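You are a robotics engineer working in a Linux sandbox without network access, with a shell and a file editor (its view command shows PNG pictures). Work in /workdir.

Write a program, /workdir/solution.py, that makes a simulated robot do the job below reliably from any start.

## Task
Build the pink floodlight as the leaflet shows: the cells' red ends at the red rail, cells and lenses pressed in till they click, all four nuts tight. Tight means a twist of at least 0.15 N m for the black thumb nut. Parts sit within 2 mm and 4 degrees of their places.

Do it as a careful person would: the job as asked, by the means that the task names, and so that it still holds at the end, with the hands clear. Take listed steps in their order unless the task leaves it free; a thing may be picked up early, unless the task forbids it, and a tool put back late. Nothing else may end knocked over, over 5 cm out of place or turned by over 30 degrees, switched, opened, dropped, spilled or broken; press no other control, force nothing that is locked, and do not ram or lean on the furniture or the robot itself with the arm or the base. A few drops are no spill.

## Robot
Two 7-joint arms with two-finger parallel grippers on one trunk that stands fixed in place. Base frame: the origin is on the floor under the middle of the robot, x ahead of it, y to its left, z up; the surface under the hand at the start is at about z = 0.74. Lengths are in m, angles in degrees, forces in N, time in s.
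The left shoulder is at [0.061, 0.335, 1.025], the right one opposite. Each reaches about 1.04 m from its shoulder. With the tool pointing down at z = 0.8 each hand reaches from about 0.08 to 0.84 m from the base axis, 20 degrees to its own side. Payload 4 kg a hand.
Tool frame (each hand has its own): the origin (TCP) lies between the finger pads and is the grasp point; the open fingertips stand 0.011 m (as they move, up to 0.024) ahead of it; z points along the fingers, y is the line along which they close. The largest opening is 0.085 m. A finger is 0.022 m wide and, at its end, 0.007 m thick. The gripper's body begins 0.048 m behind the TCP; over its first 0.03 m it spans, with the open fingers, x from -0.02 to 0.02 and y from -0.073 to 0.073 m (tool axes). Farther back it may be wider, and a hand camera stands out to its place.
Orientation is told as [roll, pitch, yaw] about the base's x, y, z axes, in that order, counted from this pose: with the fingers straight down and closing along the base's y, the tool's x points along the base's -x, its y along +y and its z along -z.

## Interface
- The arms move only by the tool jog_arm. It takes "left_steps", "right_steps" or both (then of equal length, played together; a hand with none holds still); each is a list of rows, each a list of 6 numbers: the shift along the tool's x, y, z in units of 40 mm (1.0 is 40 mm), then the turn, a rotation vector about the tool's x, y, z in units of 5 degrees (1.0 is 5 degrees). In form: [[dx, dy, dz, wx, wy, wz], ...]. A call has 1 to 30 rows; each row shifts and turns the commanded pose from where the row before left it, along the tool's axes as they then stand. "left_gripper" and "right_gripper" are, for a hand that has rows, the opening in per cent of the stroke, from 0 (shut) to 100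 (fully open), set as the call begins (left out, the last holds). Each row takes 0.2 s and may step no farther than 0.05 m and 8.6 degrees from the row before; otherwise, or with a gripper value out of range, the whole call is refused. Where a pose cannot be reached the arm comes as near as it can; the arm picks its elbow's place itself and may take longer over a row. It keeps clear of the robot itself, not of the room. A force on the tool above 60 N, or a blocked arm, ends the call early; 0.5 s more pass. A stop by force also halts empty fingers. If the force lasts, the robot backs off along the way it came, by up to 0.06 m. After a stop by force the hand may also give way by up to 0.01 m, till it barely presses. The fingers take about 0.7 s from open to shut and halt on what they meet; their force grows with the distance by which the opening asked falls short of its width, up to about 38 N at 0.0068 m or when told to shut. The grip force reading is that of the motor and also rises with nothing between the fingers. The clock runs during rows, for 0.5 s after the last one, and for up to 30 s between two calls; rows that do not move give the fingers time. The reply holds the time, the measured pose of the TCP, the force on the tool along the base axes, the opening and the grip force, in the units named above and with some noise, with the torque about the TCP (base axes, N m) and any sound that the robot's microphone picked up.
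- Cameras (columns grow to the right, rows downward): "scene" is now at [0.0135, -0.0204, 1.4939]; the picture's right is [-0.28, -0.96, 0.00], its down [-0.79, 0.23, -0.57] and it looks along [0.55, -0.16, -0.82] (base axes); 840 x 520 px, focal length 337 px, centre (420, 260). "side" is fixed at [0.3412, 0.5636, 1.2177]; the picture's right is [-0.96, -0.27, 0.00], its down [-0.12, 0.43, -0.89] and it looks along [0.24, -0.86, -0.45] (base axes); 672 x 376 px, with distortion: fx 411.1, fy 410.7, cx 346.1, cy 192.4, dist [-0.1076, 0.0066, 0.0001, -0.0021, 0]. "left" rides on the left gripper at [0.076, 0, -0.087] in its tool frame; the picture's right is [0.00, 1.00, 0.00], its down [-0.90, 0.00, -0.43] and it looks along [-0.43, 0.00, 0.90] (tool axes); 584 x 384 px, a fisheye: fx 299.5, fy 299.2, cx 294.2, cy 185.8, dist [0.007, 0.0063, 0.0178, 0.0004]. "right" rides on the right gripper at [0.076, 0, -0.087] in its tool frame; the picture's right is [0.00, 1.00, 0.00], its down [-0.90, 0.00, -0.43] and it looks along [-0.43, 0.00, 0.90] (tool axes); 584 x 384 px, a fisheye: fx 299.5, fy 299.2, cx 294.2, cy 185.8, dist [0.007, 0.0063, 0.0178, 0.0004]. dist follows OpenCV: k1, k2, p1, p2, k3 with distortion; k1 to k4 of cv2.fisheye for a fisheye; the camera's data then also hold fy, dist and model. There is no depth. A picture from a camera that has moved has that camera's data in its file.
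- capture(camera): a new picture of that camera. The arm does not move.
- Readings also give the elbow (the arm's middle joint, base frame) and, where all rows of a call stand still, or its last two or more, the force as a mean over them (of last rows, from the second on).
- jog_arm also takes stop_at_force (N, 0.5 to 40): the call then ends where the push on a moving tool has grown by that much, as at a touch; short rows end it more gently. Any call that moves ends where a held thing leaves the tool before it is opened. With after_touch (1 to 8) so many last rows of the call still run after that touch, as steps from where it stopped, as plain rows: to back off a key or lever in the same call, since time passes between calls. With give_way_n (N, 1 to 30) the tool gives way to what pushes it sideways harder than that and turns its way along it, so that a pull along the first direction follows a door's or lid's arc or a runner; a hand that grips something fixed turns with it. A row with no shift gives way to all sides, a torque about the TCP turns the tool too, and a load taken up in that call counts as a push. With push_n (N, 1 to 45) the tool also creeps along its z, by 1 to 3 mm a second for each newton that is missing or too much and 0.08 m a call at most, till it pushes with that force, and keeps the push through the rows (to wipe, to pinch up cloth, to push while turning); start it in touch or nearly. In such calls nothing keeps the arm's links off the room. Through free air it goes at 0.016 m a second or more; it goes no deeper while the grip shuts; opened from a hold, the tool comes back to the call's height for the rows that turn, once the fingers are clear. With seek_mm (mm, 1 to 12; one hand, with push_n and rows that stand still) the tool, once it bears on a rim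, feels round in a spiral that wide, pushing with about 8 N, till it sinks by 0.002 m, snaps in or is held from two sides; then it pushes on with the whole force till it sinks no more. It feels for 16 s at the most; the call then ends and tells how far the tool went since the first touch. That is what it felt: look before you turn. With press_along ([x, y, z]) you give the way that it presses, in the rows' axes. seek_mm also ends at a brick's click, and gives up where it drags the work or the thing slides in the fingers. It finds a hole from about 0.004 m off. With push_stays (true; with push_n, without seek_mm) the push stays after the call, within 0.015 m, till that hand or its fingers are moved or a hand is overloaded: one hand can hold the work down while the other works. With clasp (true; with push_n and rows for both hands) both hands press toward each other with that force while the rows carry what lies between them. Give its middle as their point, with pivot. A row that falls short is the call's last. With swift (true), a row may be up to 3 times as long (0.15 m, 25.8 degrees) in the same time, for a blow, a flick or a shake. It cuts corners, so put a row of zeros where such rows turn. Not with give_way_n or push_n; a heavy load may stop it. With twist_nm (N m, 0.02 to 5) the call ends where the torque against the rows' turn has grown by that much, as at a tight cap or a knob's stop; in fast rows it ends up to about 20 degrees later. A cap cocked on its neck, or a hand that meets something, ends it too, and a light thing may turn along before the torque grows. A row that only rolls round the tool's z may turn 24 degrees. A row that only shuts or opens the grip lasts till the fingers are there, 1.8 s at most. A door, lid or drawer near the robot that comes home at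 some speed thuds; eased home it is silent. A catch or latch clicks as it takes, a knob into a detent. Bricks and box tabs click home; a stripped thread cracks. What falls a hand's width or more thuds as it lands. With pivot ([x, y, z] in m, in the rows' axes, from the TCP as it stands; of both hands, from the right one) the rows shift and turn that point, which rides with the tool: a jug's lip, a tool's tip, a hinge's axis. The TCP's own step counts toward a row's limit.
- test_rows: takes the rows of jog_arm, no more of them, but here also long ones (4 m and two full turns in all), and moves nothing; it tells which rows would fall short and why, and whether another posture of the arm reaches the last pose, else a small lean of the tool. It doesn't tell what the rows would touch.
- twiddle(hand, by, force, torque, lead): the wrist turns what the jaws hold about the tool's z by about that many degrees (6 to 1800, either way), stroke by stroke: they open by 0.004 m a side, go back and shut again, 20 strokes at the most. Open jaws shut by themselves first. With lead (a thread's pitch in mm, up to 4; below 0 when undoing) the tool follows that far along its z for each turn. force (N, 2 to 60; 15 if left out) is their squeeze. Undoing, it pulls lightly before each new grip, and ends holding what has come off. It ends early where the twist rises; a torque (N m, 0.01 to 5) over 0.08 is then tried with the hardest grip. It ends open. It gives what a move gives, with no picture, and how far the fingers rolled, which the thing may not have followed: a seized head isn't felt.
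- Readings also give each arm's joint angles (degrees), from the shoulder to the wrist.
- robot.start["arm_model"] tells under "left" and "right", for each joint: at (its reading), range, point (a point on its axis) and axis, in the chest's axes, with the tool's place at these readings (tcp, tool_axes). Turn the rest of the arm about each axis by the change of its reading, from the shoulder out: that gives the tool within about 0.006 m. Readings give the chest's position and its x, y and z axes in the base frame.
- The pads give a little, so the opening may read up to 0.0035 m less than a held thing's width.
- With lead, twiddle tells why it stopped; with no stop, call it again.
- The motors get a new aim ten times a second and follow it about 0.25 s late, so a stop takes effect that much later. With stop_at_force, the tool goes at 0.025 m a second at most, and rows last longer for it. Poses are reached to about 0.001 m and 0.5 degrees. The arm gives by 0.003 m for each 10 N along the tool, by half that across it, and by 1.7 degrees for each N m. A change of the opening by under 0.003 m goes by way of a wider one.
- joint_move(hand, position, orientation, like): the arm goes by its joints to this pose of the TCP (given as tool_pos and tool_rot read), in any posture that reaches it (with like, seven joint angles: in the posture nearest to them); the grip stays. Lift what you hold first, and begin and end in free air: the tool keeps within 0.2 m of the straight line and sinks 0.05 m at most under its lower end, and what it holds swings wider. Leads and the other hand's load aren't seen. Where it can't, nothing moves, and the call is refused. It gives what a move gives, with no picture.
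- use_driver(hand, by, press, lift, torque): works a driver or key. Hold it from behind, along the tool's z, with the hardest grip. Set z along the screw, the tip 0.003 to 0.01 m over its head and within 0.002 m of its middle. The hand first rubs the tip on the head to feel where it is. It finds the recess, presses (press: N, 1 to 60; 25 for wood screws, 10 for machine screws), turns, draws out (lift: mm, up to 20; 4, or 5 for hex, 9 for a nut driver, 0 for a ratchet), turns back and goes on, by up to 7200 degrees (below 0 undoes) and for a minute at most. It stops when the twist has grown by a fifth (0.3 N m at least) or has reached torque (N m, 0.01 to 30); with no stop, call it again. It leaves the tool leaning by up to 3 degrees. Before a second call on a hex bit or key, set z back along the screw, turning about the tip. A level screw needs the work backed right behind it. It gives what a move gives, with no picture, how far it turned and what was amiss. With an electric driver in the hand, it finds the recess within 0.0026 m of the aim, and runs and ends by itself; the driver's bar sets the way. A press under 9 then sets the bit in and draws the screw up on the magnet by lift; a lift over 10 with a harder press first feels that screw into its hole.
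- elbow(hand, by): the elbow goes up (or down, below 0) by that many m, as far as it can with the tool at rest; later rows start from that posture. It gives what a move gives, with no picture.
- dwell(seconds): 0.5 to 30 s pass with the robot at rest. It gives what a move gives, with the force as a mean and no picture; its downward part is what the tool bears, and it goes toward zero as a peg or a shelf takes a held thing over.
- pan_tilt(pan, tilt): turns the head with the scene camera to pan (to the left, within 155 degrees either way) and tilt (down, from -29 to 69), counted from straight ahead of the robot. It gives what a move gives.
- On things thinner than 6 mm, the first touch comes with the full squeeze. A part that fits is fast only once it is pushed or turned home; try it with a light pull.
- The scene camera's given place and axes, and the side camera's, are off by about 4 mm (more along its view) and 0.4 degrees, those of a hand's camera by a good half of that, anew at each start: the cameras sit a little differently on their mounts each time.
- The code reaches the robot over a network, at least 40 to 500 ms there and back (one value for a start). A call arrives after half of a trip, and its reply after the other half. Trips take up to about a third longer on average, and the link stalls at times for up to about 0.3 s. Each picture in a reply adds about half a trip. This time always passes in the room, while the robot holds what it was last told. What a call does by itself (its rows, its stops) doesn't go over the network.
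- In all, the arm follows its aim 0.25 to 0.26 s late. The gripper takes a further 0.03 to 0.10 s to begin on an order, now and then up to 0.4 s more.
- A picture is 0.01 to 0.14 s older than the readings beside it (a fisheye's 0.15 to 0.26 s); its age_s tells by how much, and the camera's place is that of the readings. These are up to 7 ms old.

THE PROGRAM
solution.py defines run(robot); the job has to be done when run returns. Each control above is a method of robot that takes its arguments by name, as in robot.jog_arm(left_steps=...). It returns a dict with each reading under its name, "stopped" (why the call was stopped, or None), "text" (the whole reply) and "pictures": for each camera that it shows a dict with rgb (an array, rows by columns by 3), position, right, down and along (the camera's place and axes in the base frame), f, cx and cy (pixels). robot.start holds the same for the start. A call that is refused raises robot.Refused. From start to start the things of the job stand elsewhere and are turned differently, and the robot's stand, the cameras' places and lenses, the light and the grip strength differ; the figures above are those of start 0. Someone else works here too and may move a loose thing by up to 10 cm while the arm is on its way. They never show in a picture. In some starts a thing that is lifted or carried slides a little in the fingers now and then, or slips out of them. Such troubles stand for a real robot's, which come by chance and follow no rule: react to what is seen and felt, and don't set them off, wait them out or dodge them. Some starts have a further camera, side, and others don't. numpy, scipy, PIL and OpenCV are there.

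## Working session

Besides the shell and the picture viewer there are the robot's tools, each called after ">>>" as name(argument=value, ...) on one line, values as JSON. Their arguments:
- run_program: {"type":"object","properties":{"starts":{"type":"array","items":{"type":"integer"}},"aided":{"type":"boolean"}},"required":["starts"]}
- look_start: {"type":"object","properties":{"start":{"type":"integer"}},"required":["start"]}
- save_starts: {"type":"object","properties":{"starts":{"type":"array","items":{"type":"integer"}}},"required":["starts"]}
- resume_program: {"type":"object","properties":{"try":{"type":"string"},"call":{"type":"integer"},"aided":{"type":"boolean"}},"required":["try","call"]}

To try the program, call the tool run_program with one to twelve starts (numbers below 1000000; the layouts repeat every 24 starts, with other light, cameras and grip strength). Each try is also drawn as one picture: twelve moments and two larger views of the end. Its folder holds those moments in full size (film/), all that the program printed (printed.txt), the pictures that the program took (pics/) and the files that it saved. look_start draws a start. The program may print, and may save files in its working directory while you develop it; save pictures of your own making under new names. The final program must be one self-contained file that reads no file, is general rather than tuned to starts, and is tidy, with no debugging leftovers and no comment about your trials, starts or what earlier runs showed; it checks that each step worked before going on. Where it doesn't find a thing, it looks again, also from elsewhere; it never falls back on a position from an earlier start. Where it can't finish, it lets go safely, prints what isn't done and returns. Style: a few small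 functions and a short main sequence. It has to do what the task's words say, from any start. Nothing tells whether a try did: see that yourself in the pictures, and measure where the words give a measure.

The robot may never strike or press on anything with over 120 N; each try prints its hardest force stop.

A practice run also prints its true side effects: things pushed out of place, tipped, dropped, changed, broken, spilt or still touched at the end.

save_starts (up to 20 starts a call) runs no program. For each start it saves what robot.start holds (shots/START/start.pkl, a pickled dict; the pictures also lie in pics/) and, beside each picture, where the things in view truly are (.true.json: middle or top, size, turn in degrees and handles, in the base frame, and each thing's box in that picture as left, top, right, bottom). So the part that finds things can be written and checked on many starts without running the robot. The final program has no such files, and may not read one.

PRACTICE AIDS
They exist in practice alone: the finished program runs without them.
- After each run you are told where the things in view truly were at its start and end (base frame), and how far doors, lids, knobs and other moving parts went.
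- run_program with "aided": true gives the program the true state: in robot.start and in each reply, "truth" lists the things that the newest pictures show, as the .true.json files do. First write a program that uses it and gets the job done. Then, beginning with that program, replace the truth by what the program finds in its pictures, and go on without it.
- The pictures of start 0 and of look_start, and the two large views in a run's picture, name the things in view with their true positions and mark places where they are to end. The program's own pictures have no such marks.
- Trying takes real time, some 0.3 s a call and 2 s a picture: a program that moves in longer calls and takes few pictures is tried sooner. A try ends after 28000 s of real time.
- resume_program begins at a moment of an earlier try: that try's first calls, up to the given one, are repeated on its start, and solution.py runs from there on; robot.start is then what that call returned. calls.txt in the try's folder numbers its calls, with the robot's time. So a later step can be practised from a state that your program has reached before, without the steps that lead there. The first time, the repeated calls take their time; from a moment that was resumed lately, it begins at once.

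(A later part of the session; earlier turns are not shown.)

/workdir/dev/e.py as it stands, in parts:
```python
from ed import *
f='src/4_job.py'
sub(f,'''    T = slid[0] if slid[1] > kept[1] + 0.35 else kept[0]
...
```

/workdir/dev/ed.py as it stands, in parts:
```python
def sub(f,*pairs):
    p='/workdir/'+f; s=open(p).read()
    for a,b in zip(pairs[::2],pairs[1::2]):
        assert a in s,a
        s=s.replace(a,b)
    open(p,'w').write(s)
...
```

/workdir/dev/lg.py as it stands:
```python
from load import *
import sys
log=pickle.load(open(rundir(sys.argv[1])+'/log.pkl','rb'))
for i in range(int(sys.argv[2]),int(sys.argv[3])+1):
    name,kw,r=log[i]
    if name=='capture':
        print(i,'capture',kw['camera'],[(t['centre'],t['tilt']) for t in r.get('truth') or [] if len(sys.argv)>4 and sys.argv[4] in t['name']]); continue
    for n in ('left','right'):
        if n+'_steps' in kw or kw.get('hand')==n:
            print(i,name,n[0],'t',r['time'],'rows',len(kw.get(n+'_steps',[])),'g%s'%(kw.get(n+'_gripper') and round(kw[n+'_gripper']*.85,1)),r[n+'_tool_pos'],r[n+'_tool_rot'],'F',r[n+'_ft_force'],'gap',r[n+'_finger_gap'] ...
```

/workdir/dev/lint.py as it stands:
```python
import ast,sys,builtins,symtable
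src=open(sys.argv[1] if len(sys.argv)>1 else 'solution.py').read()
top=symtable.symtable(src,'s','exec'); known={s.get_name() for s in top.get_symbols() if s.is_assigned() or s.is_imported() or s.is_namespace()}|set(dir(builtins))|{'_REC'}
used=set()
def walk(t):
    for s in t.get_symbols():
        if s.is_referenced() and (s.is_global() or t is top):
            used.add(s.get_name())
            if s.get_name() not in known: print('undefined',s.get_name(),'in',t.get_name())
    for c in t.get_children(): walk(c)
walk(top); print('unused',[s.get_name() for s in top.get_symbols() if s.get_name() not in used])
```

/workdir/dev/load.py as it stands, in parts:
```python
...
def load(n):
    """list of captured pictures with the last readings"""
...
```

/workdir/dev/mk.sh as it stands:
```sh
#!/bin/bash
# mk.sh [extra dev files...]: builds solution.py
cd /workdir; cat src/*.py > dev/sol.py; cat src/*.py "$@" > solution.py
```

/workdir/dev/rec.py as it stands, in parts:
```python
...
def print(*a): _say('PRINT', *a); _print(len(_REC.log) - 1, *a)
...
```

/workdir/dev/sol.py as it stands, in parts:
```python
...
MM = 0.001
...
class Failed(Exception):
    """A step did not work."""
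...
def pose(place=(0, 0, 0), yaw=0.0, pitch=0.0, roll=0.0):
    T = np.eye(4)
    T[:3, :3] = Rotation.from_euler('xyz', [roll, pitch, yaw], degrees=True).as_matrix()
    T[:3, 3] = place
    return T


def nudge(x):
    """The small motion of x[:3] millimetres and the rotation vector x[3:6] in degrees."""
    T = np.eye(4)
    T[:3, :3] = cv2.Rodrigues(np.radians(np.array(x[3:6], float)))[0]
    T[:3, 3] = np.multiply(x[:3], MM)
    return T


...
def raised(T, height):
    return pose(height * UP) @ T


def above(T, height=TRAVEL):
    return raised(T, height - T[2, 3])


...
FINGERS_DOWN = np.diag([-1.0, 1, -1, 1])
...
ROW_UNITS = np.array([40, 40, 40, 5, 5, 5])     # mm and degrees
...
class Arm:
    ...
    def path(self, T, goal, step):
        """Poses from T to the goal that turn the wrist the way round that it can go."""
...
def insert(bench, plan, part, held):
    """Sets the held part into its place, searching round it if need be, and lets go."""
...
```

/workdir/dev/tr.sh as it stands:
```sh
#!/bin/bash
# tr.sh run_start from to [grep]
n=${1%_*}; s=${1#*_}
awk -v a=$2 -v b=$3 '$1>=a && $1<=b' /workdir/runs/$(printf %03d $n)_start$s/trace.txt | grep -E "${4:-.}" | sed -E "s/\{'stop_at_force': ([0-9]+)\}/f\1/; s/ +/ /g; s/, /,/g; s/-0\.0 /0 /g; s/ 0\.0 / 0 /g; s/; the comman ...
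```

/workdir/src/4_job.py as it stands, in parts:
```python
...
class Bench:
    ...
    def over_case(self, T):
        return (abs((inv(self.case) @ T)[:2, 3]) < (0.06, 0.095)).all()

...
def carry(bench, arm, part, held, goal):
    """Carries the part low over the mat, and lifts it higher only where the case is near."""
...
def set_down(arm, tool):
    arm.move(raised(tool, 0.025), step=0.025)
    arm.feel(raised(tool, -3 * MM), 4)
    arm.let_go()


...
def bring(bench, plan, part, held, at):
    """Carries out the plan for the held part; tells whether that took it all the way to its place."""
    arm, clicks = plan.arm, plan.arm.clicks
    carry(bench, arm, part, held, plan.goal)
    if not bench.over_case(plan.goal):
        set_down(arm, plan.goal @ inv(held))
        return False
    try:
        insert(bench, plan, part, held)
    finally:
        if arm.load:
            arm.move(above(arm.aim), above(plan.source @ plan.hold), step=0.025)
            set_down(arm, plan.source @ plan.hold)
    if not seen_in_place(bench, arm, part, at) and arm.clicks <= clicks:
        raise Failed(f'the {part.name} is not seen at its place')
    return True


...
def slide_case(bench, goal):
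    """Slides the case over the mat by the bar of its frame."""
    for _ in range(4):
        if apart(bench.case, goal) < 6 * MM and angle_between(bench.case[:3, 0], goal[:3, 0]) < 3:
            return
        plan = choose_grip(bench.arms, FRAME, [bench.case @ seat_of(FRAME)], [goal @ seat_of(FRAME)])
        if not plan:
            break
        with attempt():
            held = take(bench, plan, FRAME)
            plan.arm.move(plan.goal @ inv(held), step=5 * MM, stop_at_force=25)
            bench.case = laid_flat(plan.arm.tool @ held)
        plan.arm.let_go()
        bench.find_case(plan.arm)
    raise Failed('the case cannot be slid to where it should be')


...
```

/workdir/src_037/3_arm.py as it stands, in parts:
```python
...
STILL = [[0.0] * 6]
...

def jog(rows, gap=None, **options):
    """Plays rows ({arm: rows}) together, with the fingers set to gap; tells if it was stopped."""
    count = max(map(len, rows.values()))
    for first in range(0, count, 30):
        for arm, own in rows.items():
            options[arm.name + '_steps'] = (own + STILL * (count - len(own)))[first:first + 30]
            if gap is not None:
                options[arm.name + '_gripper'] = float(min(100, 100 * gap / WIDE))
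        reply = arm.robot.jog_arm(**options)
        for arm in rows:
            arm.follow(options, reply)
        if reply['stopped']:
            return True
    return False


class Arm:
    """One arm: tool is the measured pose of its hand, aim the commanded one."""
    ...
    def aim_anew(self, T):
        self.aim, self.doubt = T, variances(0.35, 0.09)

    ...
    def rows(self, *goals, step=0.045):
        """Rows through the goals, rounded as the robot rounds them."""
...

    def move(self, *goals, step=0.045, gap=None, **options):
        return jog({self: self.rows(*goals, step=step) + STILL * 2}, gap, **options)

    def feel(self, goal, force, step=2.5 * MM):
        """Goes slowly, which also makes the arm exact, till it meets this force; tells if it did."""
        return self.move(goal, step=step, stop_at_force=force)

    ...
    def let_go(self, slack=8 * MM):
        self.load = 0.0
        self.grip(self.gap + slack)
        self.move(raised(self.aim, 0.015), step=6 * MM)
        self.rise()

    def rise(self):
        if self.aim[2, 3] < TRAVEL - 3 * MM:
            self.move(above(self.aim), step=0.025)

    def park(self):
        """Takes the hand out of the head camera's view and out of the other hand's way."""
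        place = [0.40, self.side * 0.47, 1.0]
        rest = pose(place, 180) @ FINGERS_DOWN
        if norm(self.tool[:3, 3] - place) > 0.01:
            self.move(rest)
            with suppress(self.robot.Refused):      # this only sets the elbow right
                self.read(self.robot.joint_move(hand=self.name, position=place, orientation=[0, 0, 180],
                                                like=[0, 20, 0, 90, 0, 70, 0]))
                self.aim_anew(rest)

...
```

```bash
cd /workdir && python - <<'E'
import pickle,glob,numpy as np
for f in sorted(glob.glob('runs/03[0-8]_start*/log.pkl')):
    log=pickle.load(open(f,'rb'))
    t=0
    for i,(n,kw,r) in enumerate(log):
        for k in r:
            if 'out of reach' in k:
                h=k.split()[0]
                print(f[5:16],i,'rows',len(kw[h+'_steps']),'dt %.1f'%(r['time']-t),r[h+'_tool_pos'],r[h+'_tool_rot'],str(r[k])[:130].replace('(1 is at the shoulder)',''))
        t=r.get('time',t)
E
```

```text
030_start46 511 rows 18 dt 6.7 [0.5588, -0.0771, 0.8354] [0.0, -0.1, -12.9] row 17 (row 17: the arm would meet the other arm; short by 0.0 m and 4.0 degrees)
030_start46 513 rows 18 dt 6.4 [0.5586, -0.0766, 0.8338] [0.2, -0.2, -1.1] row 17 (row 17: the arm would meet the other arm; short by 0.0 m and 12.0 degrees)
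030_start48 3 rows 24 dt 2.1 [0.4904, -0.3763, 1.0122] [-0.1, -0.3, 51.9] row 7 (row 7: joint 6, 7 at its end ; short by 0.005 m and 5.0 degrees)
030_start48 498 rows 18 dt 6.5 [0.5579, -0.0863, 0.8348] [0.2, -0.1, -2.4] row 17 (row 17: the arm would meet the other arm; short by 0.0 m and 15.0 degrees)
030_start48 500 rows 18 dt 6.5 [0.5575, -0.0857, 0.8345] [-0.1, 0.0, 16.6] row 17 (row 17: the arm would meet the other arm; short by 0.0 m and 19.0 degrees)
034_start60 501 rows 18 dt 6.8 [0.5544, -0.083, 0.8352] [0.3, -0.2, -2.1] row 17 (row 17: the arm would meet the other arm; short by 0.0 m and 15.0 degrees)
034_start60 503 rows 18 dt 6.5 [0.555, -0.0826, 0.8335] [0.2, 0.1, 16.8] row 17 (row 17: the arm would meet the other arm; short by 0.0 m and 19.0 degrees)
037_start72 551 rows 18 dt 6.6 [0.557, -0.0868, 0.8353] [0.2, -0.2, -2.7] row 17 (row 17: the arm would meet the other arm; short by 0.0 m and 15.0 degrees)
037_start72 555 rows 18 dt 6.5 [0.5573, -0.0875, 0.8328] [0.2, 0.0, 16.9] row 17 (row 17: the arm would meet the other arm; short by 0.0 m and 19.0 degrees)
038_start0/ 583 rows 18 dt 6.6 [0.5569, -0.0866, 0.8351] [0.2, 0.1, -2.6] row 17 (row 17: the arm would meet the other arm; short by 0.0 m and 15.0 degrees)
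038_start0/ 585 rows 18 dt 6.6 [0.5573, -0.0871, 0.8332] [-0.2, -0.1, 16.7] row 17 (row 17: the arm would meet the other arm; short by 0.0 m and 19.0 degrees)
038_start0/ 587 rows 18 dt 6.7 [0.5571, -0.0861, 0.8332] [0.0, -0.2, 24.7] row 17 (row 17: the arm would meet the other arm; short by 0.0 m and 8.0 degrees)
038_start20 139 rows 5 dt 1.1 [0.7098, -0.0582, 0.8416] [0.7, -10.4, -91.0] row 1 (row 1: joint 4 at its end ; short by 0.003 m and 2.0 degrees)
038_start20 141 rows 3 dt 0.9 [0.7102, -0.0577, 0.837] [1.0, -11.1, -91.0] row 1 (row 1: joint 4 at its end ; short by 0.006 m and 5.0 degrees)
038_start20 145 rows 3 dt 1.0 [0.7086, -0.057, 0.8372] [1.6, -12.5, -91.1] row 1 (row 1: joint 4 at its end ; short by 0.006 m and 4.0 degrees)
038_start20 149 rows 3 dt 1.0 [0.7098, -0.0567, 0.8358] [2.2, -13.4, -90.9] row 1 (row 1: joint 4 at its end ; short by 0.007 m and 4.0 degrees)
038_start20 153 rows 3 dt 1.0 [0.7073, -0.0578, 0.8361] [2.6, -14.8, -91.6] row 1 (row 1: joint 4 at its end ; short by 0.006 m and 3.0 degrees)
038_start20 157 rows 3 dt 0.7 [0.7065, -0.0569, 0.8353] [2.9, -15.7, -91.7] row 1 (row 1: joint 4 at its end ; short by 0.009 m and 3.0 degrees)
038_start20 161 rows 3 dt 0.8 [0.7066, -0.0576, 0.8358] [3.6, -16.8, -92.1] row 1 (row 1: joint 4 at its end ; short by 0.009 m and 3.0 degrees)
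038_start20 165 rows 26 dt 1.8 [0.7058, -0.0575, 0.8485] [4.4, -17.7, -92.1] row 2 (row 2: joint 4 at its end ; short by 0.014 m and 0.0 degrees)
038_start7/ 77 rows 22 dt 5.0 [0.6857, -0.0677, 0.8594] [-5.9, 8.9, -178.0] row 20 (row 20: joint 4 at its end ; short by 0.006 m and 1.0 degrees)
```

```bash
cd /workdir && dev/tr.sh 38_14 498 530 | cut -c1-200 | head -60
```

```text
502 fit examine nut 515.3 -54.0 740.0 | 0 0 -2.2 q 0.95 d [ 0.1 -0.3 -0. ] TRUE 516 -54 740 y122 t0
504 fit take nut 515.5 -54.3 740.0 | 0 0 -167.1 q 0.76 d [ 0.2 -0.3 -0. ] TRUE 516 -54 740 y122 t0
506 jog r t 741.5 f5 [0.5149,-0.0537,0.7679] [0.0,-0.2,-167.0] F [0.1,-0.3,0.5] M -0.04 g 0.0362 
507 TAKE nut right cost 0 gap 0.0232 real 1501
508 jog r t 744.6 {} [0.6104,-0.0856,0.8096] [-0.1,-0.1,-165.1] F [1.1,-0.8,-0.1] M 0 g 0 STOP stopped in row 8 (right hand): the held thing left the tool
508 PRINT a part slipped out of the right hand; trying again
511 fit track case 720.5 -19.5 740.0 | 0 0 1.7 q 0.94 d [ 0.2 -0.1 0. ] TRUE 720 -19 740 y1 t0
517 fit recognise_fallen nut 525.0 -58.5 740.1 | 0 -0.1 6.4 q 1.00 d [-2.8 0.5 0.1] TRUE 525 -59 740 y126 t0
517 fit recognise_fallen nut 524.9 -58.4 740.0 | 0.4 0 9.1 q 1.00 d [-0.1 0.1 -0.1] TRUE 525 -59 740 y126 t0
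517 fit recognise_fallen nut 525.0 -58.4 740.0 | 0.2 -0.3 11.3 q 0.99 d [ 0.1 -0. 0. ] TRUE 525 -59 740 y126 t0
517 fit recognise_fallen nut 518.8 -135.3 740.3 | 0.3 -0.2 5.1 q 0.99 d [-3. -1.9 0.3] TRUE 519 -135 740 y117 t0
517 fit recognise_fallen nut 518.7 -135.3 740.3 | 0.3 0.2 6.7 q 1.00 d [-0.1 -0. 0. ] TRUE 519 -135 740 y117 t0
517 fit recognise_fallen nut 518.8 -135.3 740.3 | 0.3 -0.2 7.5 q 1.00 d [ 0.1 -0. 0. ] TRUE 519 -135 740 y117 t0
517 fit recognise_fallen nut 684.4 -73.9 746.9 | 0.7 -64.2 -1.5 q 0.29 d [13.8 4.3 6.9] TRUE 525 -59 740 y126 t0
517 fit recognise_fallen nut 680.0 -69.5 759.7 | -5.4 -68.9 16.6 q 0.25 d [-4.3 4.4 12.7] TRUE 525 -59 740 y126 t0
517 fit recognise_fallen nut 680.6 -70.1 756.8 | -0.8 -66.1 5.8 q 0.32 d [ 0.5 -0.6 -2.9] TRUE 525 -59 740 y126 t0
517 fit recognise_fallen nut 679.5 -93.8 740.5 | 27.2 -17.1 -8.9 q 0.28 d [5.3 6. 0.5] TRUE 525 -59 740 y126 t0
517 fit recognise_fallen nut 679.2 -92.2 743.6 | 39.7 -14.1 -14.7 q 0.27 d [-0.3 1.6 3.1] TRUE 525 -59 740 y126 t0
517 fit recognise_fallen nut 683.4 -93.0 742.0 | 50.2 -17.8 -29.1 q 0.27 d [ 4.2 -0.8 -1.7] TRUE 525 -59 740 y126 t0
517 fit recognise_fallen nut 685.8 -54.8 740.0 | -12.1 -67.4 12.8 q 0.18 d [16.4 3. 0. ] TRUE 525 -59 740 y126 t0
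517 fit recognise_fallen nut 684.3 -54.3 747.9 | -15.4 -71.1 16.2 q 0.24 d [-1.6 0.5 7.9] TRUE 760 68 807 y9 t0
517 fit recognise_fallen nut 684.1 -54.1 747.9 | -11.3 -69.3 13.1 q 0.29 d [-0.1 0.2 -0. ] TRUE 760 68 807 y9 t0
517 fit recognise_fallen nut 682.1 -30.5 725.2 | 17.7 -12.9 5.3 q 0.22 d [ 12.7 5.7 -14.8] TRUE 760 68 807 y9 t0
517 fit recognise_fallen nut 679.7 -36.5 732.3 | -7.4 -12.0 16.0 q 0.28 d [-2.4 -6. 7.1] TRUE 760 68 807 y9 t0
517 fit recognise_fallen nut 677.1 -33.7 730.7 | 5.6 -1.0 19.8 q 0.33 d [-2.6 2.8 -1.7] TRUE 525 -59 740 y126 t0
517 fit recognise_fallen nut 680.2 -7.2 744.7 | 0 -49.1 -11.5 q 0.39 d [10.8 -1. 4.7] TRUE 760 68 807 y9 t0
517 fit recognise_fallen nut 681.6 -6.5 745.4 | 8.0 -61.8 -15.1 q 0.41 d [1.4 0.7 0.7] TRUE 760 68 807 y9 t0
517 fit recognise_fallen nut 681.0 -6.9 748.0 | 13.4 -60.8 -22.1 q 0.43 d [-0.6 -0.4 2.6] TRUE 760 68 807 y9 t0
517 fit recognise_fallen nut 524.7 -58.3 740.1 | 0.9 1.0 -11.7 q 0.97 d [-10.3 3.1 -19.9] TRUE 525 -59 740 y126 t0
517 fit recognise_fallen nut 524.9 -58.4 740.0 | 0.2 0.1 -8.2 q 1.00 d [ 0.2 -0.1 -0.1] TRUE 525 -59 740 y126 t0
517 fit recognise_fallen nut 525.0 -58.4 740.0 | 0.4 -0.2 -4.3 q 1.00 d [0.1 0.1 0.1] TRUE 525 -59 740 y126 t0
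517 fit recognise_fallen nut 518.9 -135.3 740.4 | 0.4 -0.5 -3.9 q 1.00 d [-10.1 -5.5 -19.6] TRUE 519 -135 740 y117 t0
517 fit recognise_fallen nut 518.8 -135.4 740.4 | -0.1 0.2 -4.9 q 1.00 d [-0.2 -0.1 0.1] TRUE 519 -135 740 y117 t0
517 fit recognise_fallen nut 518.8 -135.4 740.3 | -0.1 -0.2 -5.8 q 1.00 d [ 0. -0. -0.1] TRUE 519 -135 740 y117 t0
517 fit recognise_fallen nut 677.5 -80.1 758.1 | -7.7 -47.8 -5.9 q 0.28 d [11.7 -1.9 -1.9] TRUE 525 -59 740 y126 t0
517 fit recognise_fallen nut 681.3 -82.1 758.1 | -1.8 -71.9 -10.0 q 0.18 d [ 3.7 -2. 0. ] TRUE 525 -59 740 y126 t0
517 fit recognise_fallen nut 681.7 -81.3 759.8 | -24.7 -77.7 9.5 q 0.20 d [0.4 0.8 1.7] TRUE 525 -59 740 y126 t0
517 fit recognise_fallen nut 674.4 -59.9 756.5 | -9.9 -34.6 1.7 q 0.25 d [ 9.8 -0.9 -3.5] TRUE 525 -59 740 y126 t0
517 fit recognise_fallen nut 674.2 -60.4 755.2 | -7.1 -33.7 -5.4 q 0.28 d [-0.2 -0.5 -1.4] TRUE 525 -59 740 y126 t0
517 fit recognise_fallen nut 672.7 -61.6 756.8 | -9.1 -31.6 -9.0 q 0.29 d [-1.5 -1.1 1.6] TRUE 525 -59 740 y126 t0
517 fit recognise_fallen nut 678.2 -87.2 755.9 | 54.2 -30.9 -23.1 q 0.27 d [ 8.8 10.2 -4.1] TRUE 525 -59 740 y126 t0
517 fit recognise_fallen nut 683.9 -91.4 761.4 | 72.9 -44.8 -54.7 q 0.22 d [ 5.7 -4.2 5.5] TRUE 525 -59 740 y126 t0
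517 fit recognise_fallen nut 684.0 -92.0 761.1 | 75.6 -40.0 -59.8 q 0.28 d [ 0.1 -0.6 -0.3] TRUE 525 -59 740 y126 t0
517 fit recognise_fallen nut 674.7 -6.4 738.7 | -6.5 -12.6 0.1 q 0.26 d [ 8.9 5.8 -21.3] TRUE 760 68 807 y9 t0
517 fit recognise_fallen nut 679.3 -5.4 737.2 | -5.6 -25.7 5.3 q 0.33 d [ 4.5 1. -1.5] TRUE 760 68 807 y9 t0
517 fit recognise_fallen nut 679.1 -6.0 736.5 | -7.0 -23.9 3.8 q 0.32 d [-0.2 -0.6 -0.7] TRUE 760 68 807 y9 t0
517 fit recognise_fallen nut 667.1 -42.0 765.2 | -0.3 -19.3 1.9 q 0.27 d [ 2.5 -1. 5.2] TRUE 525 -59 740 y126 t0
517 fit recognise_fallen nut 667.4 -41.2 765.3 | 4.2 -24.2 1.1 q 0.25 d [0.3 0.8 0.1] TRUE 525 -59 740 y126 t0
517 fit recognise_fallen nut 664.8 -41.5 768.2 | 0.1 -16.5 7.4 q 0.29 d [-2.6 -0.3 2.8] TRUE 525 -59 740 y126 t0
517 fit recognise_fallen nut 709.3 -124.3 702.5 | -7.0 -2.1 -8.4 q 0.12 d [ 11.1 -13.7 -57.5] TRUE 519 -135 740 y117 t0
517 fit recognise_fallen nut 718.0 -130.1 646.9 | 42.2 36.3 1.9 q 0.21 d [ 8.6 -5.7 -55.6] TRUE 519 -135 740 y117 t0
517 fit recognise_fallen nut 718.8 -127.1 654.3 | 71.8 44.5 23.1 q 0.20 d [0.8 3. 7.4] TRUE 519 -135 740 y117 t0
517 fit recognise_fallen nut 536.6 -61.2 768.9 | 1.7 -2.5 -2.2 q 0.29 d [ -5.6 1.4 -11.1] TRUE 525 -59 740 y126 t0
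517 fit recognise_fallen nut 524.8 -58.2 740.0 | 1.2 0.5 9.6 q 0.99 d [-11.8 2.9 -28.9] TRUE 525 -59 740 y126 t0
517 fit recognise_fallen nut 525.0 -58.3 739.9 | 0.5 -0.4 13.0 q 0.99 d [ 0.2 -0.1 -0.1] TRUE 525 -59 740 y126 t0
517 fit recognise_fallen nut 534.0 -129.1 775.1 | -5.2 -3.2 3.1 q 0.29 d [-2.2 -2.9 -4.9] TRUE 519 -135 740 y117 t0
517 fit recognise_fallen nut 532.1 -131.1 772.2 | -9.6 -2.1 -3.0 q 0.35 d [-1.9 -2. -2.9] TRUE 519 -135 740 y117 t0
517 fit recognise_fallen nut 535.9 -131.0 772.9 | -5.7 -16.2 -10.2 q 0.38 d [3.8 0.1 0.7] TRUE 519 -135 740 y117 t0
517 fit recognise_fallen nut 664.3 -73.4 768.2 | 16.5 8.6 6.3 q 0.22 d [ 3.3 2.4 -11.8] TRUE 525 -59 740 y126 t0
517 fit recognise_fallen nut 666.6 -69.2 770.0 | 32.4 -5.9 -7.3 q 0.26 d [2.3 4.2 1.8] TRUE 525 -59 740 y126 t0
```

```bash
cd /workdir && for f in runs/0{26,30,34,37,38}_start*/trace.txt; do awk -v f=$(basename $(dirname $f)) '/TAKE/{n++; p=$3; c=$1} /PRINT/ && !/MOVED|built/{printf "%s take#%d %s +%d: ", f, n, p, $1-c; $1="";$2=""; print substr($0,1,60)}' $f; done | grep -v "038_start2 \|038_start20\|026_start3[27]"
```

```text
026_start30 take#2 cell +1:   a part slipped out of the left hand; trying again
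026_start30 take#3 cell +32:   the cell does not go into its place; trying again
026_start30 take#3 cell +57:   a finger met something beside the cell; trying again
026_start30 take#15 filter +1:   a part slipped out of the right hand; trying again
026_start30 take#15 filter +17:   the filter is no longer where it was; trying again
026_start31 take#4 board +1:   a part slipped out of the right hand; trying again
026_start33 take#1 cell +20:   the cell is no longer where it was; trying again
026_start33 take#4 board +6:   a part slipped out of the right hand; trying again
026_start34 take#7 lens +19:   the lens is no longer where it was; trying again
026_start35 take#3 cell +20:   the board is no longer where it was; trying again
026_start36 take#3 cell +20:   the board is no longer where it was; trying again
026_start38 take#1 cell +21:   the cell is no longer where it was; trying again
026_start38 take#11 filter +32:   the filter does not go into its place; trying again
026_start38 take#17 nut +15:   the frame is no longer where it was; trying again
026_start39 take#17 frame +66:   Stopped: it found no way there; nothing moved
026_start40 take#4 board +21:   the lens is no longer where it was; trying again
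030_start42 take#0  +49:   a finger met something beside the cell; trying again
030_start43 take#1 cell +21:   the cell is no longer where it was; trying again
030_start44 take#15 nut +8:   the nut has shifted in the fingers; trying again
030_start45 take#12 frame +1:   a part slipped out of the left hand; trying again
030_start45 take#13 frame +1:   a part slipped out of the left hand; trying again
030_start46 take#3 cell +21:   the board is no longer where it was; trying again
030_start48 take#11 filter +1:   a part slipped out of the right hand; trying again
030_start50 take#1 cell +21:   the cell is no longer where it was; trying again
030_start52 take#14 nut +8:   the nut has shifted in the fingers; trying again
030_start53 take#1 cell +15:   the cell is no longer where it was; trying again
034_start56 take#3 cell +1:   a part slipped out of the right hand; trying again
034_start64 take#11 filter +1:   a part slipped out of the right hand; trying again
034_start64 take#12 filter +1:   a part slipped out of the right hand; trying again
034_start64 take#18 nut +8:   the nut has shifted in the fingers; trying again
034_start65 take#11 filter +1:   a part slipped out of the right hand; trying again
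037_start67 take#17 nut +8:   the nut has shifted in the fingers; trying again
037_start69 take#13 nut +8:   the nut has shifted in the fingers; trying again
037_start71 take#17 nut +8:   the nut has shifted in the fingers; trying again
037_start72 take#9 lens +20:   the lens is no longer where it was; trying again
037_start72 take#11 filter +1:   a part slipped out of the right hand; trying again
037_start72 take#12 filter +1:   a part slipped out of the right hand; trying again
037_start75 take#14 nut +8:   the nut has shifted in the fingers; trying again
037_start77 take#2 cell +1:   a part slipped out of the right hand; trying again
037_start77 take#9 lens +8:   the lens has shifted in the fingers; trying again
038_start0 take#4 board +48:   the board does not go into its place; trying again
038_start14 take#1 cell +22:   the cell is no longer where it was; trying again
038_start14 take#11 filter +48:   the filter does not go into its place; trying again
038_start14 take#16 nut +1:   a part slipped out of the right hand; trying again
038_start7 take#4 board +48:   the board does not go into its place; trying again
038_start7 take#13 filter +48:   the filter does not go into its place; trying again
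038_start7 take#15 frame +48:   the frame does not go into its place; trying again
038_start7 take#21 frame +61:   the fingers missed a nut; trying again
038_start9 take#4 board +48:   the board does not go into its place; trying again
038_start9 take#5 board +1:   a part slipped out of the right hand; trying again
038_start9 take#8 lens +8:   the lens has shifted in the fingers; trying again
038_start9 take#16 filter +48:   the filter does not go into its place; trying again
038_start9 take#18 frame +48:   the frame does not go into its place; trying again
038_start9 take#24 frame +15:   the fingers missed a nut; trying again
```

```bash
cd /workdir && cat > dev/t50.py <<'E'
import pickle,sys,numpy as np
sys.path.insert(0,'dev'); from sol import *
def T(r,h): a=r[h+'_tool_rot']; return pose(r[h+'_tool_pos'],a[2],a[1],a[0])@FINGERS_DOWN
def show(A,B): print('   miss mm',((A-B)[:3,3]*1000).round(1),'deg',Rotation.from_matrix((A@inv(B))[:3,:3]).as_rotvec(degrees=True).round(1))
for f,i in (('030_start48',3),('038_start7',77),('037_start72',551),('037_start72',555)):
    log=pickle.load(open(f'runs/{f}/log.pkl','rb'))
    r=log[i][2]; k=[k for k in r if 'out of reach' in k][0]; h=k.split()[0]; n=int(r[k].split()[1]); print(f,i,h,r[k])
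    p=max(j for j in range(i) if h+'_tool_pos' in log[j][2] and log[j][0]!='capture'); q=min(j for j in range(i+1,len(log)) if h+'_steps' in log[j][1])
    def play(A,rows):
        for row in rows: A=A@nudge(np.array(row)*ROW_UNITS)
        return A
    print(' next',q,log[q][2]['stopped'])
    print(' reached'); show(play(T(r,h),log[q][1][h+'_steps']),T(log[q][2],h))
    print(' row kept'); show(play(T(log[p][2],h),log[i][1][h+'_steps'][:n]+log[q][1][h+'_steps']),T(log[q][2],h))
    print(' all kept'); show(play(T(log[p][2],h),log[i][1][h+'_steps']+log[q][1][h+'_steps']),T(log[q][2],h))
E
python dev/t50.py; python dev/lg.py 37_72 549 575 | cut -c1-170
```

```text
030_start48 3 right row 7 (row 7: joint 6, 7 at its end (1 is at the shoulder); short by 0.005 m and 5.0 degrees)
 next 20 None
 reached
   miss mm [ 260.7 -501.7   13. ] deg [   0.3    0.3 -128.1]
 row kept
   miss mm [ 279.9 -483.3   12.9] deg [-1.000e-01  2.000e-01 -1.227e+02]
 all kept
   miss mm [-1.   0.2  0.5] deg [-0.2  0.   0. ]
038_start7 77 left row 20 (row 20: joint 4 at its end (1 is at the shoulder); short by 0.006 m and 1.0 degrees)
 next 79 None
 reached
   miss mm [ 1.2  0.9 -1.7] deg [0.2 0.  0.1]
 row kept
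   miss mm [ 3.3 -3.9  0.3] deg [ 0.5 -0.1  0.8]
 all kept
   miss mm [ 3.3 -3.9  0.3] deg [ 0.5 -0.1  0.8]
037_start72 551 left row 17 (row 17: the arm would meet the other arm; short by 0.0 m and 15.0 degrees)
 next 552 None
 reached
   miss mm [-1.1  1.4  0.4] deg [ 0.1 -0.   0.2]
 row kept
   miss mm [-0.9  0.4  0.6] deg [  0.1   0.4 -15.5]
 all kept
   miss mm [-0.9  0.4  0.6] deg [  0.1   0.4 -15.5]
037_start72 555 left row 17 (row 17: the arm would meet the other arm; short by 0.0 m and 19.0 degrees)
 next 556 None
 reached
   miss mm [0.9 0.5 0.6] deg [0.2 0.2 0. ]
 row kept
   miss mm [0.6 0.  0.5] deg [  0.1  -0.2 -18.9]
 all kept
   miss mm [0.6 0.  0.5] deg [  0.1  -0.2 -18.9]
549 jog_arm r t 954.0 rows 22 g36.0 [0.6949, -0.223, 0.8617] [-0.2, 0.0, -12.5] F [-0.2, 0.4, -0.1] gap 0.0358 0.1   
550 jog_arm r t 957.1 rows 12 gNone [0.6936, -0.2216, 0.8372] [-0.2, 0.0, -12.6] F [-1.3, -0.4, -0.6] gap 0.0358 0.0   
551 jog_arm l t 963.7 rows 18 g20.5 [0.557, -0.0868, 0.8353] [0.2, -0.2, -2.7] F [0.0, 1.4, 2.2] gap 0.0234 5.7   
551 jog_arm r t 963.7 rows 18 g20.5 [0.6937, -0.2215, 0.8364] [-0.2, -0.1, 32.3] F [-0.8, -0.6, 3.3] gap 0.0246 11.0   
552 jog_arm l t 970.8 rows 17 g34.0 [0.5581, -0.0884, 0.8347] [0.2, -0.1, -47.9] F [-0.6, 0.7, 0.0] gap 0.034 0.1   
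552 jog_arm r t 970.8 rows 17 g34.0 [0.6931, -0.2222, 0.8332] [0.1, 0.0, -12.3] F [0.4, -0.6, -0.3] gap 0.0345 0.1   
553 jog_arm l t 977.5 rows 18 g20.5 [0.5573, -0.0887, 0.8339] [0.0, -0.2, -2.2] F [0.5, -0.4, 0.1] gap 0.0233 6.0   
553 jog_arm r t 977.5 rows 18 g20.5 [0.694, -0.2218, 0.8326] [0.0, 0.1, 32.6] F [0.2, -0.5, 1.5] gap 0.025 9.7   
554 jog_arm l t 984.0 rows 17 g34.0 [0.5569, -0.0881, 0.8336] [0.3, -0.2, -47.0] F [0.3, -0.5, -0.9] gap 0.0339 0.0   
554 jog_arm r t 984.0 rows 17 g34.0 [0.6943, -0.2229, 0.8343] [0.2, 0.1, -12.0] F [0.3, -0.7, -1.3] gap 0.0342 0.1   
555 jog_arm l t 990.5 rows 18 g20.5 [0.5573, -0.0875, 0.8328] [0.2, 0.0, 16.9] F [1.2, 2.7, 1.9] gap 0.0229 6.6   
555 jog_arm r t 990.5 rows 18 g20.5 [0.6936, -0.2221, 0.8333] [0.0, -0.2, 32.5] F [-1.0, 0.0, 2.2] gap 0.0249 8.6   
556 jog_arm l t 997.2 rows 17 g34.0 [0.5559, -0.0876, 0.8328] [0.1, 0.0, -73.1] F [0.5, 0.2, -0.1] gap 0.0341 0.1   
556 jog_arm r t 997.2 rows 17 g34.0 [0.693, -0.2229, 0.8326] [0.1, 0.0, -12.4] F [0.7, -0.4, 0.4] gap 0.0341 0.0   
557 jog_arm l t 1004.1 rows 18 g20.5 [0.557, -0.0878, 0.8323] [0.1, -0.4, 17.1] F [0.1, 0.5, 2.1] gap 0.0232 6.1   
557 jog_arm r t 1004.1 rows 18 g20.5 [0.6944, -0.2217, 0.8311] [-0.1, 0.0, 32.6] F [-0.2, -0.3, 1.6] gap 0.0231 5.5   
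558 jog_arm l t 1010.4 rows 17 g34.0 [0.5557, -0.0863, 0.8323] [0.1, 0.0, -73.2] F [-0.6, -0.2, -1.0] gap 0.0344 0.0   
558 jog_arm r t 1010.4 rows 17 g34.0 [0.6937, -0.2227, 0.8325] [0.2, -0.1, -12.0] F [-0.1, 0.0, -0.1] gap 0.0339 0.1   
559 jog_arm l t 1017.1 rows 18 g20.5 [0.5564, -0.0871, 0.8317] [-0.1, -0.3, 16.9] F [2.1, 1.0, 3.2] gap 0.0235 6.2   
559 jog_arm r t 1017.1 rows 18 g20.5 [0.6935, -0.2223, 0.8311] [0.1, -0.2, 32.6] F [-1.5, -0.1, 2.1] gap 0.0232 6.0   
560 jog_arm l t 1023.4 rows 17 g34.0 [0.5549, -0.0849, 0.8313] [0.0, -0.1, -73.2] F [-0.3, -1.0, 0.1] gap 0.0339 0.0   
560 jog_arm r t 1023.4 rows 17 g34.0 [0.6938, -0.223, 0.8312] [0.1, -0.2, -12.3] F [-1.0, 0.2, -0.4] gap 0.034 0.1   
561 jog_arm l t 1030.1 rows 18 g20.5 [0.5558, -0.0871, 0.8309] [-0.2, 0.2, 16.6] F [1.8, -1.9, 0.0] gap 0.0234 6.0   
561 jog_arm r t 1030.1 rows 18 g20.5 [0.6939, -0.2213, 0.83] [0.0, 0.1, 32.6] F [-0.8, 3.1, 1.0] gap 0.0233 6.3   
562 jog_arm l t 1036.5 rows 17 g34.0 [0.5533, -0.0854, 0.8303] [0.2, -0.1, -73.0] F [0.2, 0.0, -0.6] gap 0.0342 0.1   
562 jog_arm r t 1036.5 rows 17 g34.0 [0.6942, -0.2225, 0.831] [0.1, -0.1, -12.2] F [-0.1, 0.8, 0.4] gap 0.0337 0.1   
563 jog_arm l t 1042.4 rows 18 g20.5 [0.5554, -0.0864, 0.8297] [-0.3, -0.2, 17.4] F [0.5, -0.8, 0.5] gap 0.0234 6.2  stopped in row 16 (right hand): the torq 
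563 jog_arm r t 1042.4 rows 18 g20.5 [0.6937, -0.2205, 0.8299] [-0.2, -0.1, 74.7] F [-0.4, 0.8, -0.4] gap 0.0235 6.8  stopped in row 16 (right hand): the torq 
564 jog_arm l t 1043.5 rows 1 g0.0 [0.5554, -0.0864, 0.8297] [-0.3, -0.2, 17.4] F [1.5, -0.6, -0.2] gap 0.0234 21.0   
565 jog_arm l t 1044.4 rows 1 gNone [0.5554, -0.0863, 0.8297] [-0.3, -0.2, 13.6] F [0.0, 0.2, -0.5] gap 0.0234 21.8   
566 jog_arm l t 1045.3 rows 1 gNone [0.5553, -0.0861, 0.8297] [-0.3, -0.2, 9.4] F [-0.1, 0.9, -0.3] gap 0.0234 21.2   
567 jog_arm l t 1046.2 rows 1 gNone [0.5553, -0.086, 0.8297] [-0.4, -0.2, 5.5] F [-0.7, 0.9, 0.8] gap 0.0234 21.6   
568 jog_arm l t 1047.1 rows 1 gNone [0.5551, -0.0859, 0.8297] [-0.4, -0.2, 1.7] F [-0.3, 0.7, -0.1] gap 0.0234 21.4   
569 jog_arm l t 1048.0 rows 1 gNone [0.5551, -0.0858, 0.8296] [-0.3, -0.2, -2.4] F [-0.6, 0.7, 0.8] gap 0.0234 21.3   
570 jog_arm l t 1048.9 rows 1 gNone [0.5551, -0.0856, 0.8296] [-0.3, -0.2, -6.7] F [-0.3, 0.3, 0.3] gap 0.0234 20.8   
571 jog_arm l t 1049.8 rows 1 gNone [0.5551, -0.0856, 0.8296] [-0.3, -0.2, -10.3] F [-0.4, 2.1, -0.5] gap 0.0234 21.0   
572 jog_arm l t 1050.7 rows 1 gNone [0.5551, -0.0857, 0.8296] [-0.3, -0.2, -14.4] F [0.4, 0.8, 0.5] gap 0.0234 21.0   
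573 jog_arm l t 1051.6 rows 1 gNone [0.5551, -0.0855, 0.8296] [-0.3, -0.2, -18.4] F [0.7, 1.1, 1.0] gap 0.0234 21.5   
574 jog_arm r t 1052.7 rows 1 g0.0 [0.6932, -0.2209, 0.8299] [-0.2, -0.1, 74.9] F [1.3, -0.7, -0.1] gap 0.0235 20.7   
575 jog_arm r t 1053.7 rows 1 gNone [0.6933, -0.221, 0.8299] [-0.2, 0.0, 71.2] F [-0.7, -3.5, 0.7] gap 0.0235 20.9   
```

```bash
cd /workdir && cd dev && python - <<'E'
from ed import *
sub('src/3_arm.py','''def jog(rows, gap=None, **options):
    """Plays rows ({arm: rows}) together, with the fingers set to gap; tells if it was stopped."""''','''def cut_short(reply):
    return reply['stopped'] or 'out of reach' in reply['text']


def jog(rows, gap=None, **options):
    """Plays rows ({arm: rows}) together, with the fingers set to gap; tells if a force stopped it."""''',
'''        if reply['stopped']:
            return True
    return False


class Arm''','''        if cut_short(reply):
            break
    return bool(reply['stopped'])


class Arm''',
'''        if reply['stopped']:
            self.aim_anew(self.tool)''','''        if cut_short(reply):
            self.aim_anew(self.tool)''',
'''    def move(self, *goals, step=0.045, gap=None, **options):
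        return jog({self: self.rows(*goals, step=step) + STILL * 2}, gap, **options)
''','''    def head_for(self, *goals, step=0.045, gap=None, **options):
        """Goes through the goals as far as it gets; tells whether a force stopped it."""
        return jog({self: self.rows(*goals, step=step) + STILL * 2}, gap, **options)

    def move(self, *goals, **options):
        self.head_for(*goals, **options)
        if norm((self.tool - goals[-1])[:3, 3]) > 0.012:
            raise Failed(f'the {self.name} hand did not get to its place')
''',
"return self.move(goal, step=step, stop_at_force=force)","return self.head_for(goal, step=step, stop_at_force=force)",
"self.move(raised(self.aim, 0.015), step=6 * MM)","self.head_for(raised(self.aim, 0.015), step=6 * MM)",
"self.move(above(self.aim), step=0.025)","self.head_for(above(self.aim), step=0.025)",
"            self.move(rest)\n","            self.head_for(rest)\n")
sub('src/4_job.py','''    carry(bench, arm, part, held, plan.goal)
    if not bench.over_case(plan.goal):
        set_down(arm, plan.goal @ inv(held))
        return False
    try:
        insert(bench, plan, part, held)
    finally:
        if arm.load:
            arm.move(above(arm.aim), above(plan.source @ plan.hold), step=0.025)
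''','''    try:
        carry(bench, arm, part, held, plan.goal)
        if not bench.over_case(plan.goal):
            set_down(arm, plan.goal @ inv(held))
            return False
        insert(bench, plan, part, held)
    finally:
        if arm.load:
            arm.rise()
            arm.move(above(plan.source @ plan.hold), step=0.025)
''',"plan.arm.move(plan.goal @ inv(held), step=5 * MM, stop_at_force=25)","plan.arm.feel(plan.goal @ inv(held), 25, 5 * MM)")
E
cat x3.py
```

```text
import os, re
_seed = int(re.search(r'start(\d+)', os.getcwd()).group(1)); _rng = np.random.default_rng(_seed)
_todo = {'cell': int(_rng.integers(3)), 'board': 0, 'filter': 0, 'frame': 0}
STEPS = [(CELL, BAYS), (BOARD, MIDDLE), (LENS, SOCKETS[:1]), (FILTER, MIDDLE), (FRAME, MIDDLE)]
_carry = carry
def carry(bench, arm, part, held, goal):
    if _todo.get(part.name) != len(bench.fitted[part.name]) or not bench.over_case(goal): return _carry(bench, arm, part, held, goal)
    del _todo[part.name]
    way = unit(foot(arm.tool @ held) - foot(goal)); d = _rng.uniform(0, 0.04 if part is CELL else 0.11)
    _carry(bench, arm, part, held, pose(d * way) @ goal @ pose(yaw=_rng.uniform(-1, 1) * d * 200))
    _say('DROP', part.name, *foot(arm.tool @ held).round(4))
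    arm.load = 0; arm.grip(arm.gap + 0.008); jog({arm: STILL * 3})
    raise Failed('dropped %s %d mm off' % (part.name, d * 1000))
def fasten(bench): pass
```

```bash
cd /workdir && dev/mk.sh && python dev/lint.py; wc -l solution.py; tail -25 solution.py; grep -nE "open\(|pickle|truth|start [0-9]|run [0-9]|TODO|debug" solution.py; awk 'length>110' solution.py | head; cp -r src src_039
```

```text
unused ['run']
1313 solution.py


def report(bench):
    missing = {f'{part.name} to fit': len(places) - len(bench.fitted[part.name]) for part, places in STEPS}
    missing.update({'part to click in': bench.unclicked(), 'nut to tighten': len(STUDS) - len(bench.tight)})
    undone = [f'{count} x {what}' for what, count in missing.items() if count > 0]
    print('Not done: ' + ', '.join(undone) if undone else 'The floodlight is built.')


def run(robot):
    bench = Bench(robot)
    try:
        bench.calibrate()
        bench.find_case()
        bench.middle = foot(bench.case) - (0.1, 0, 0)
        for part, places in STEPS:
            for at in places:
                install(bench, part, at)
        fasten(bench)
    except (Failed, robot.Refused) as trouble:
        print(f'Stopped: {trouble}')
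        for arm in bench.arms:
            arm.let_go()
    report(bench)
    bench.use(None)
```

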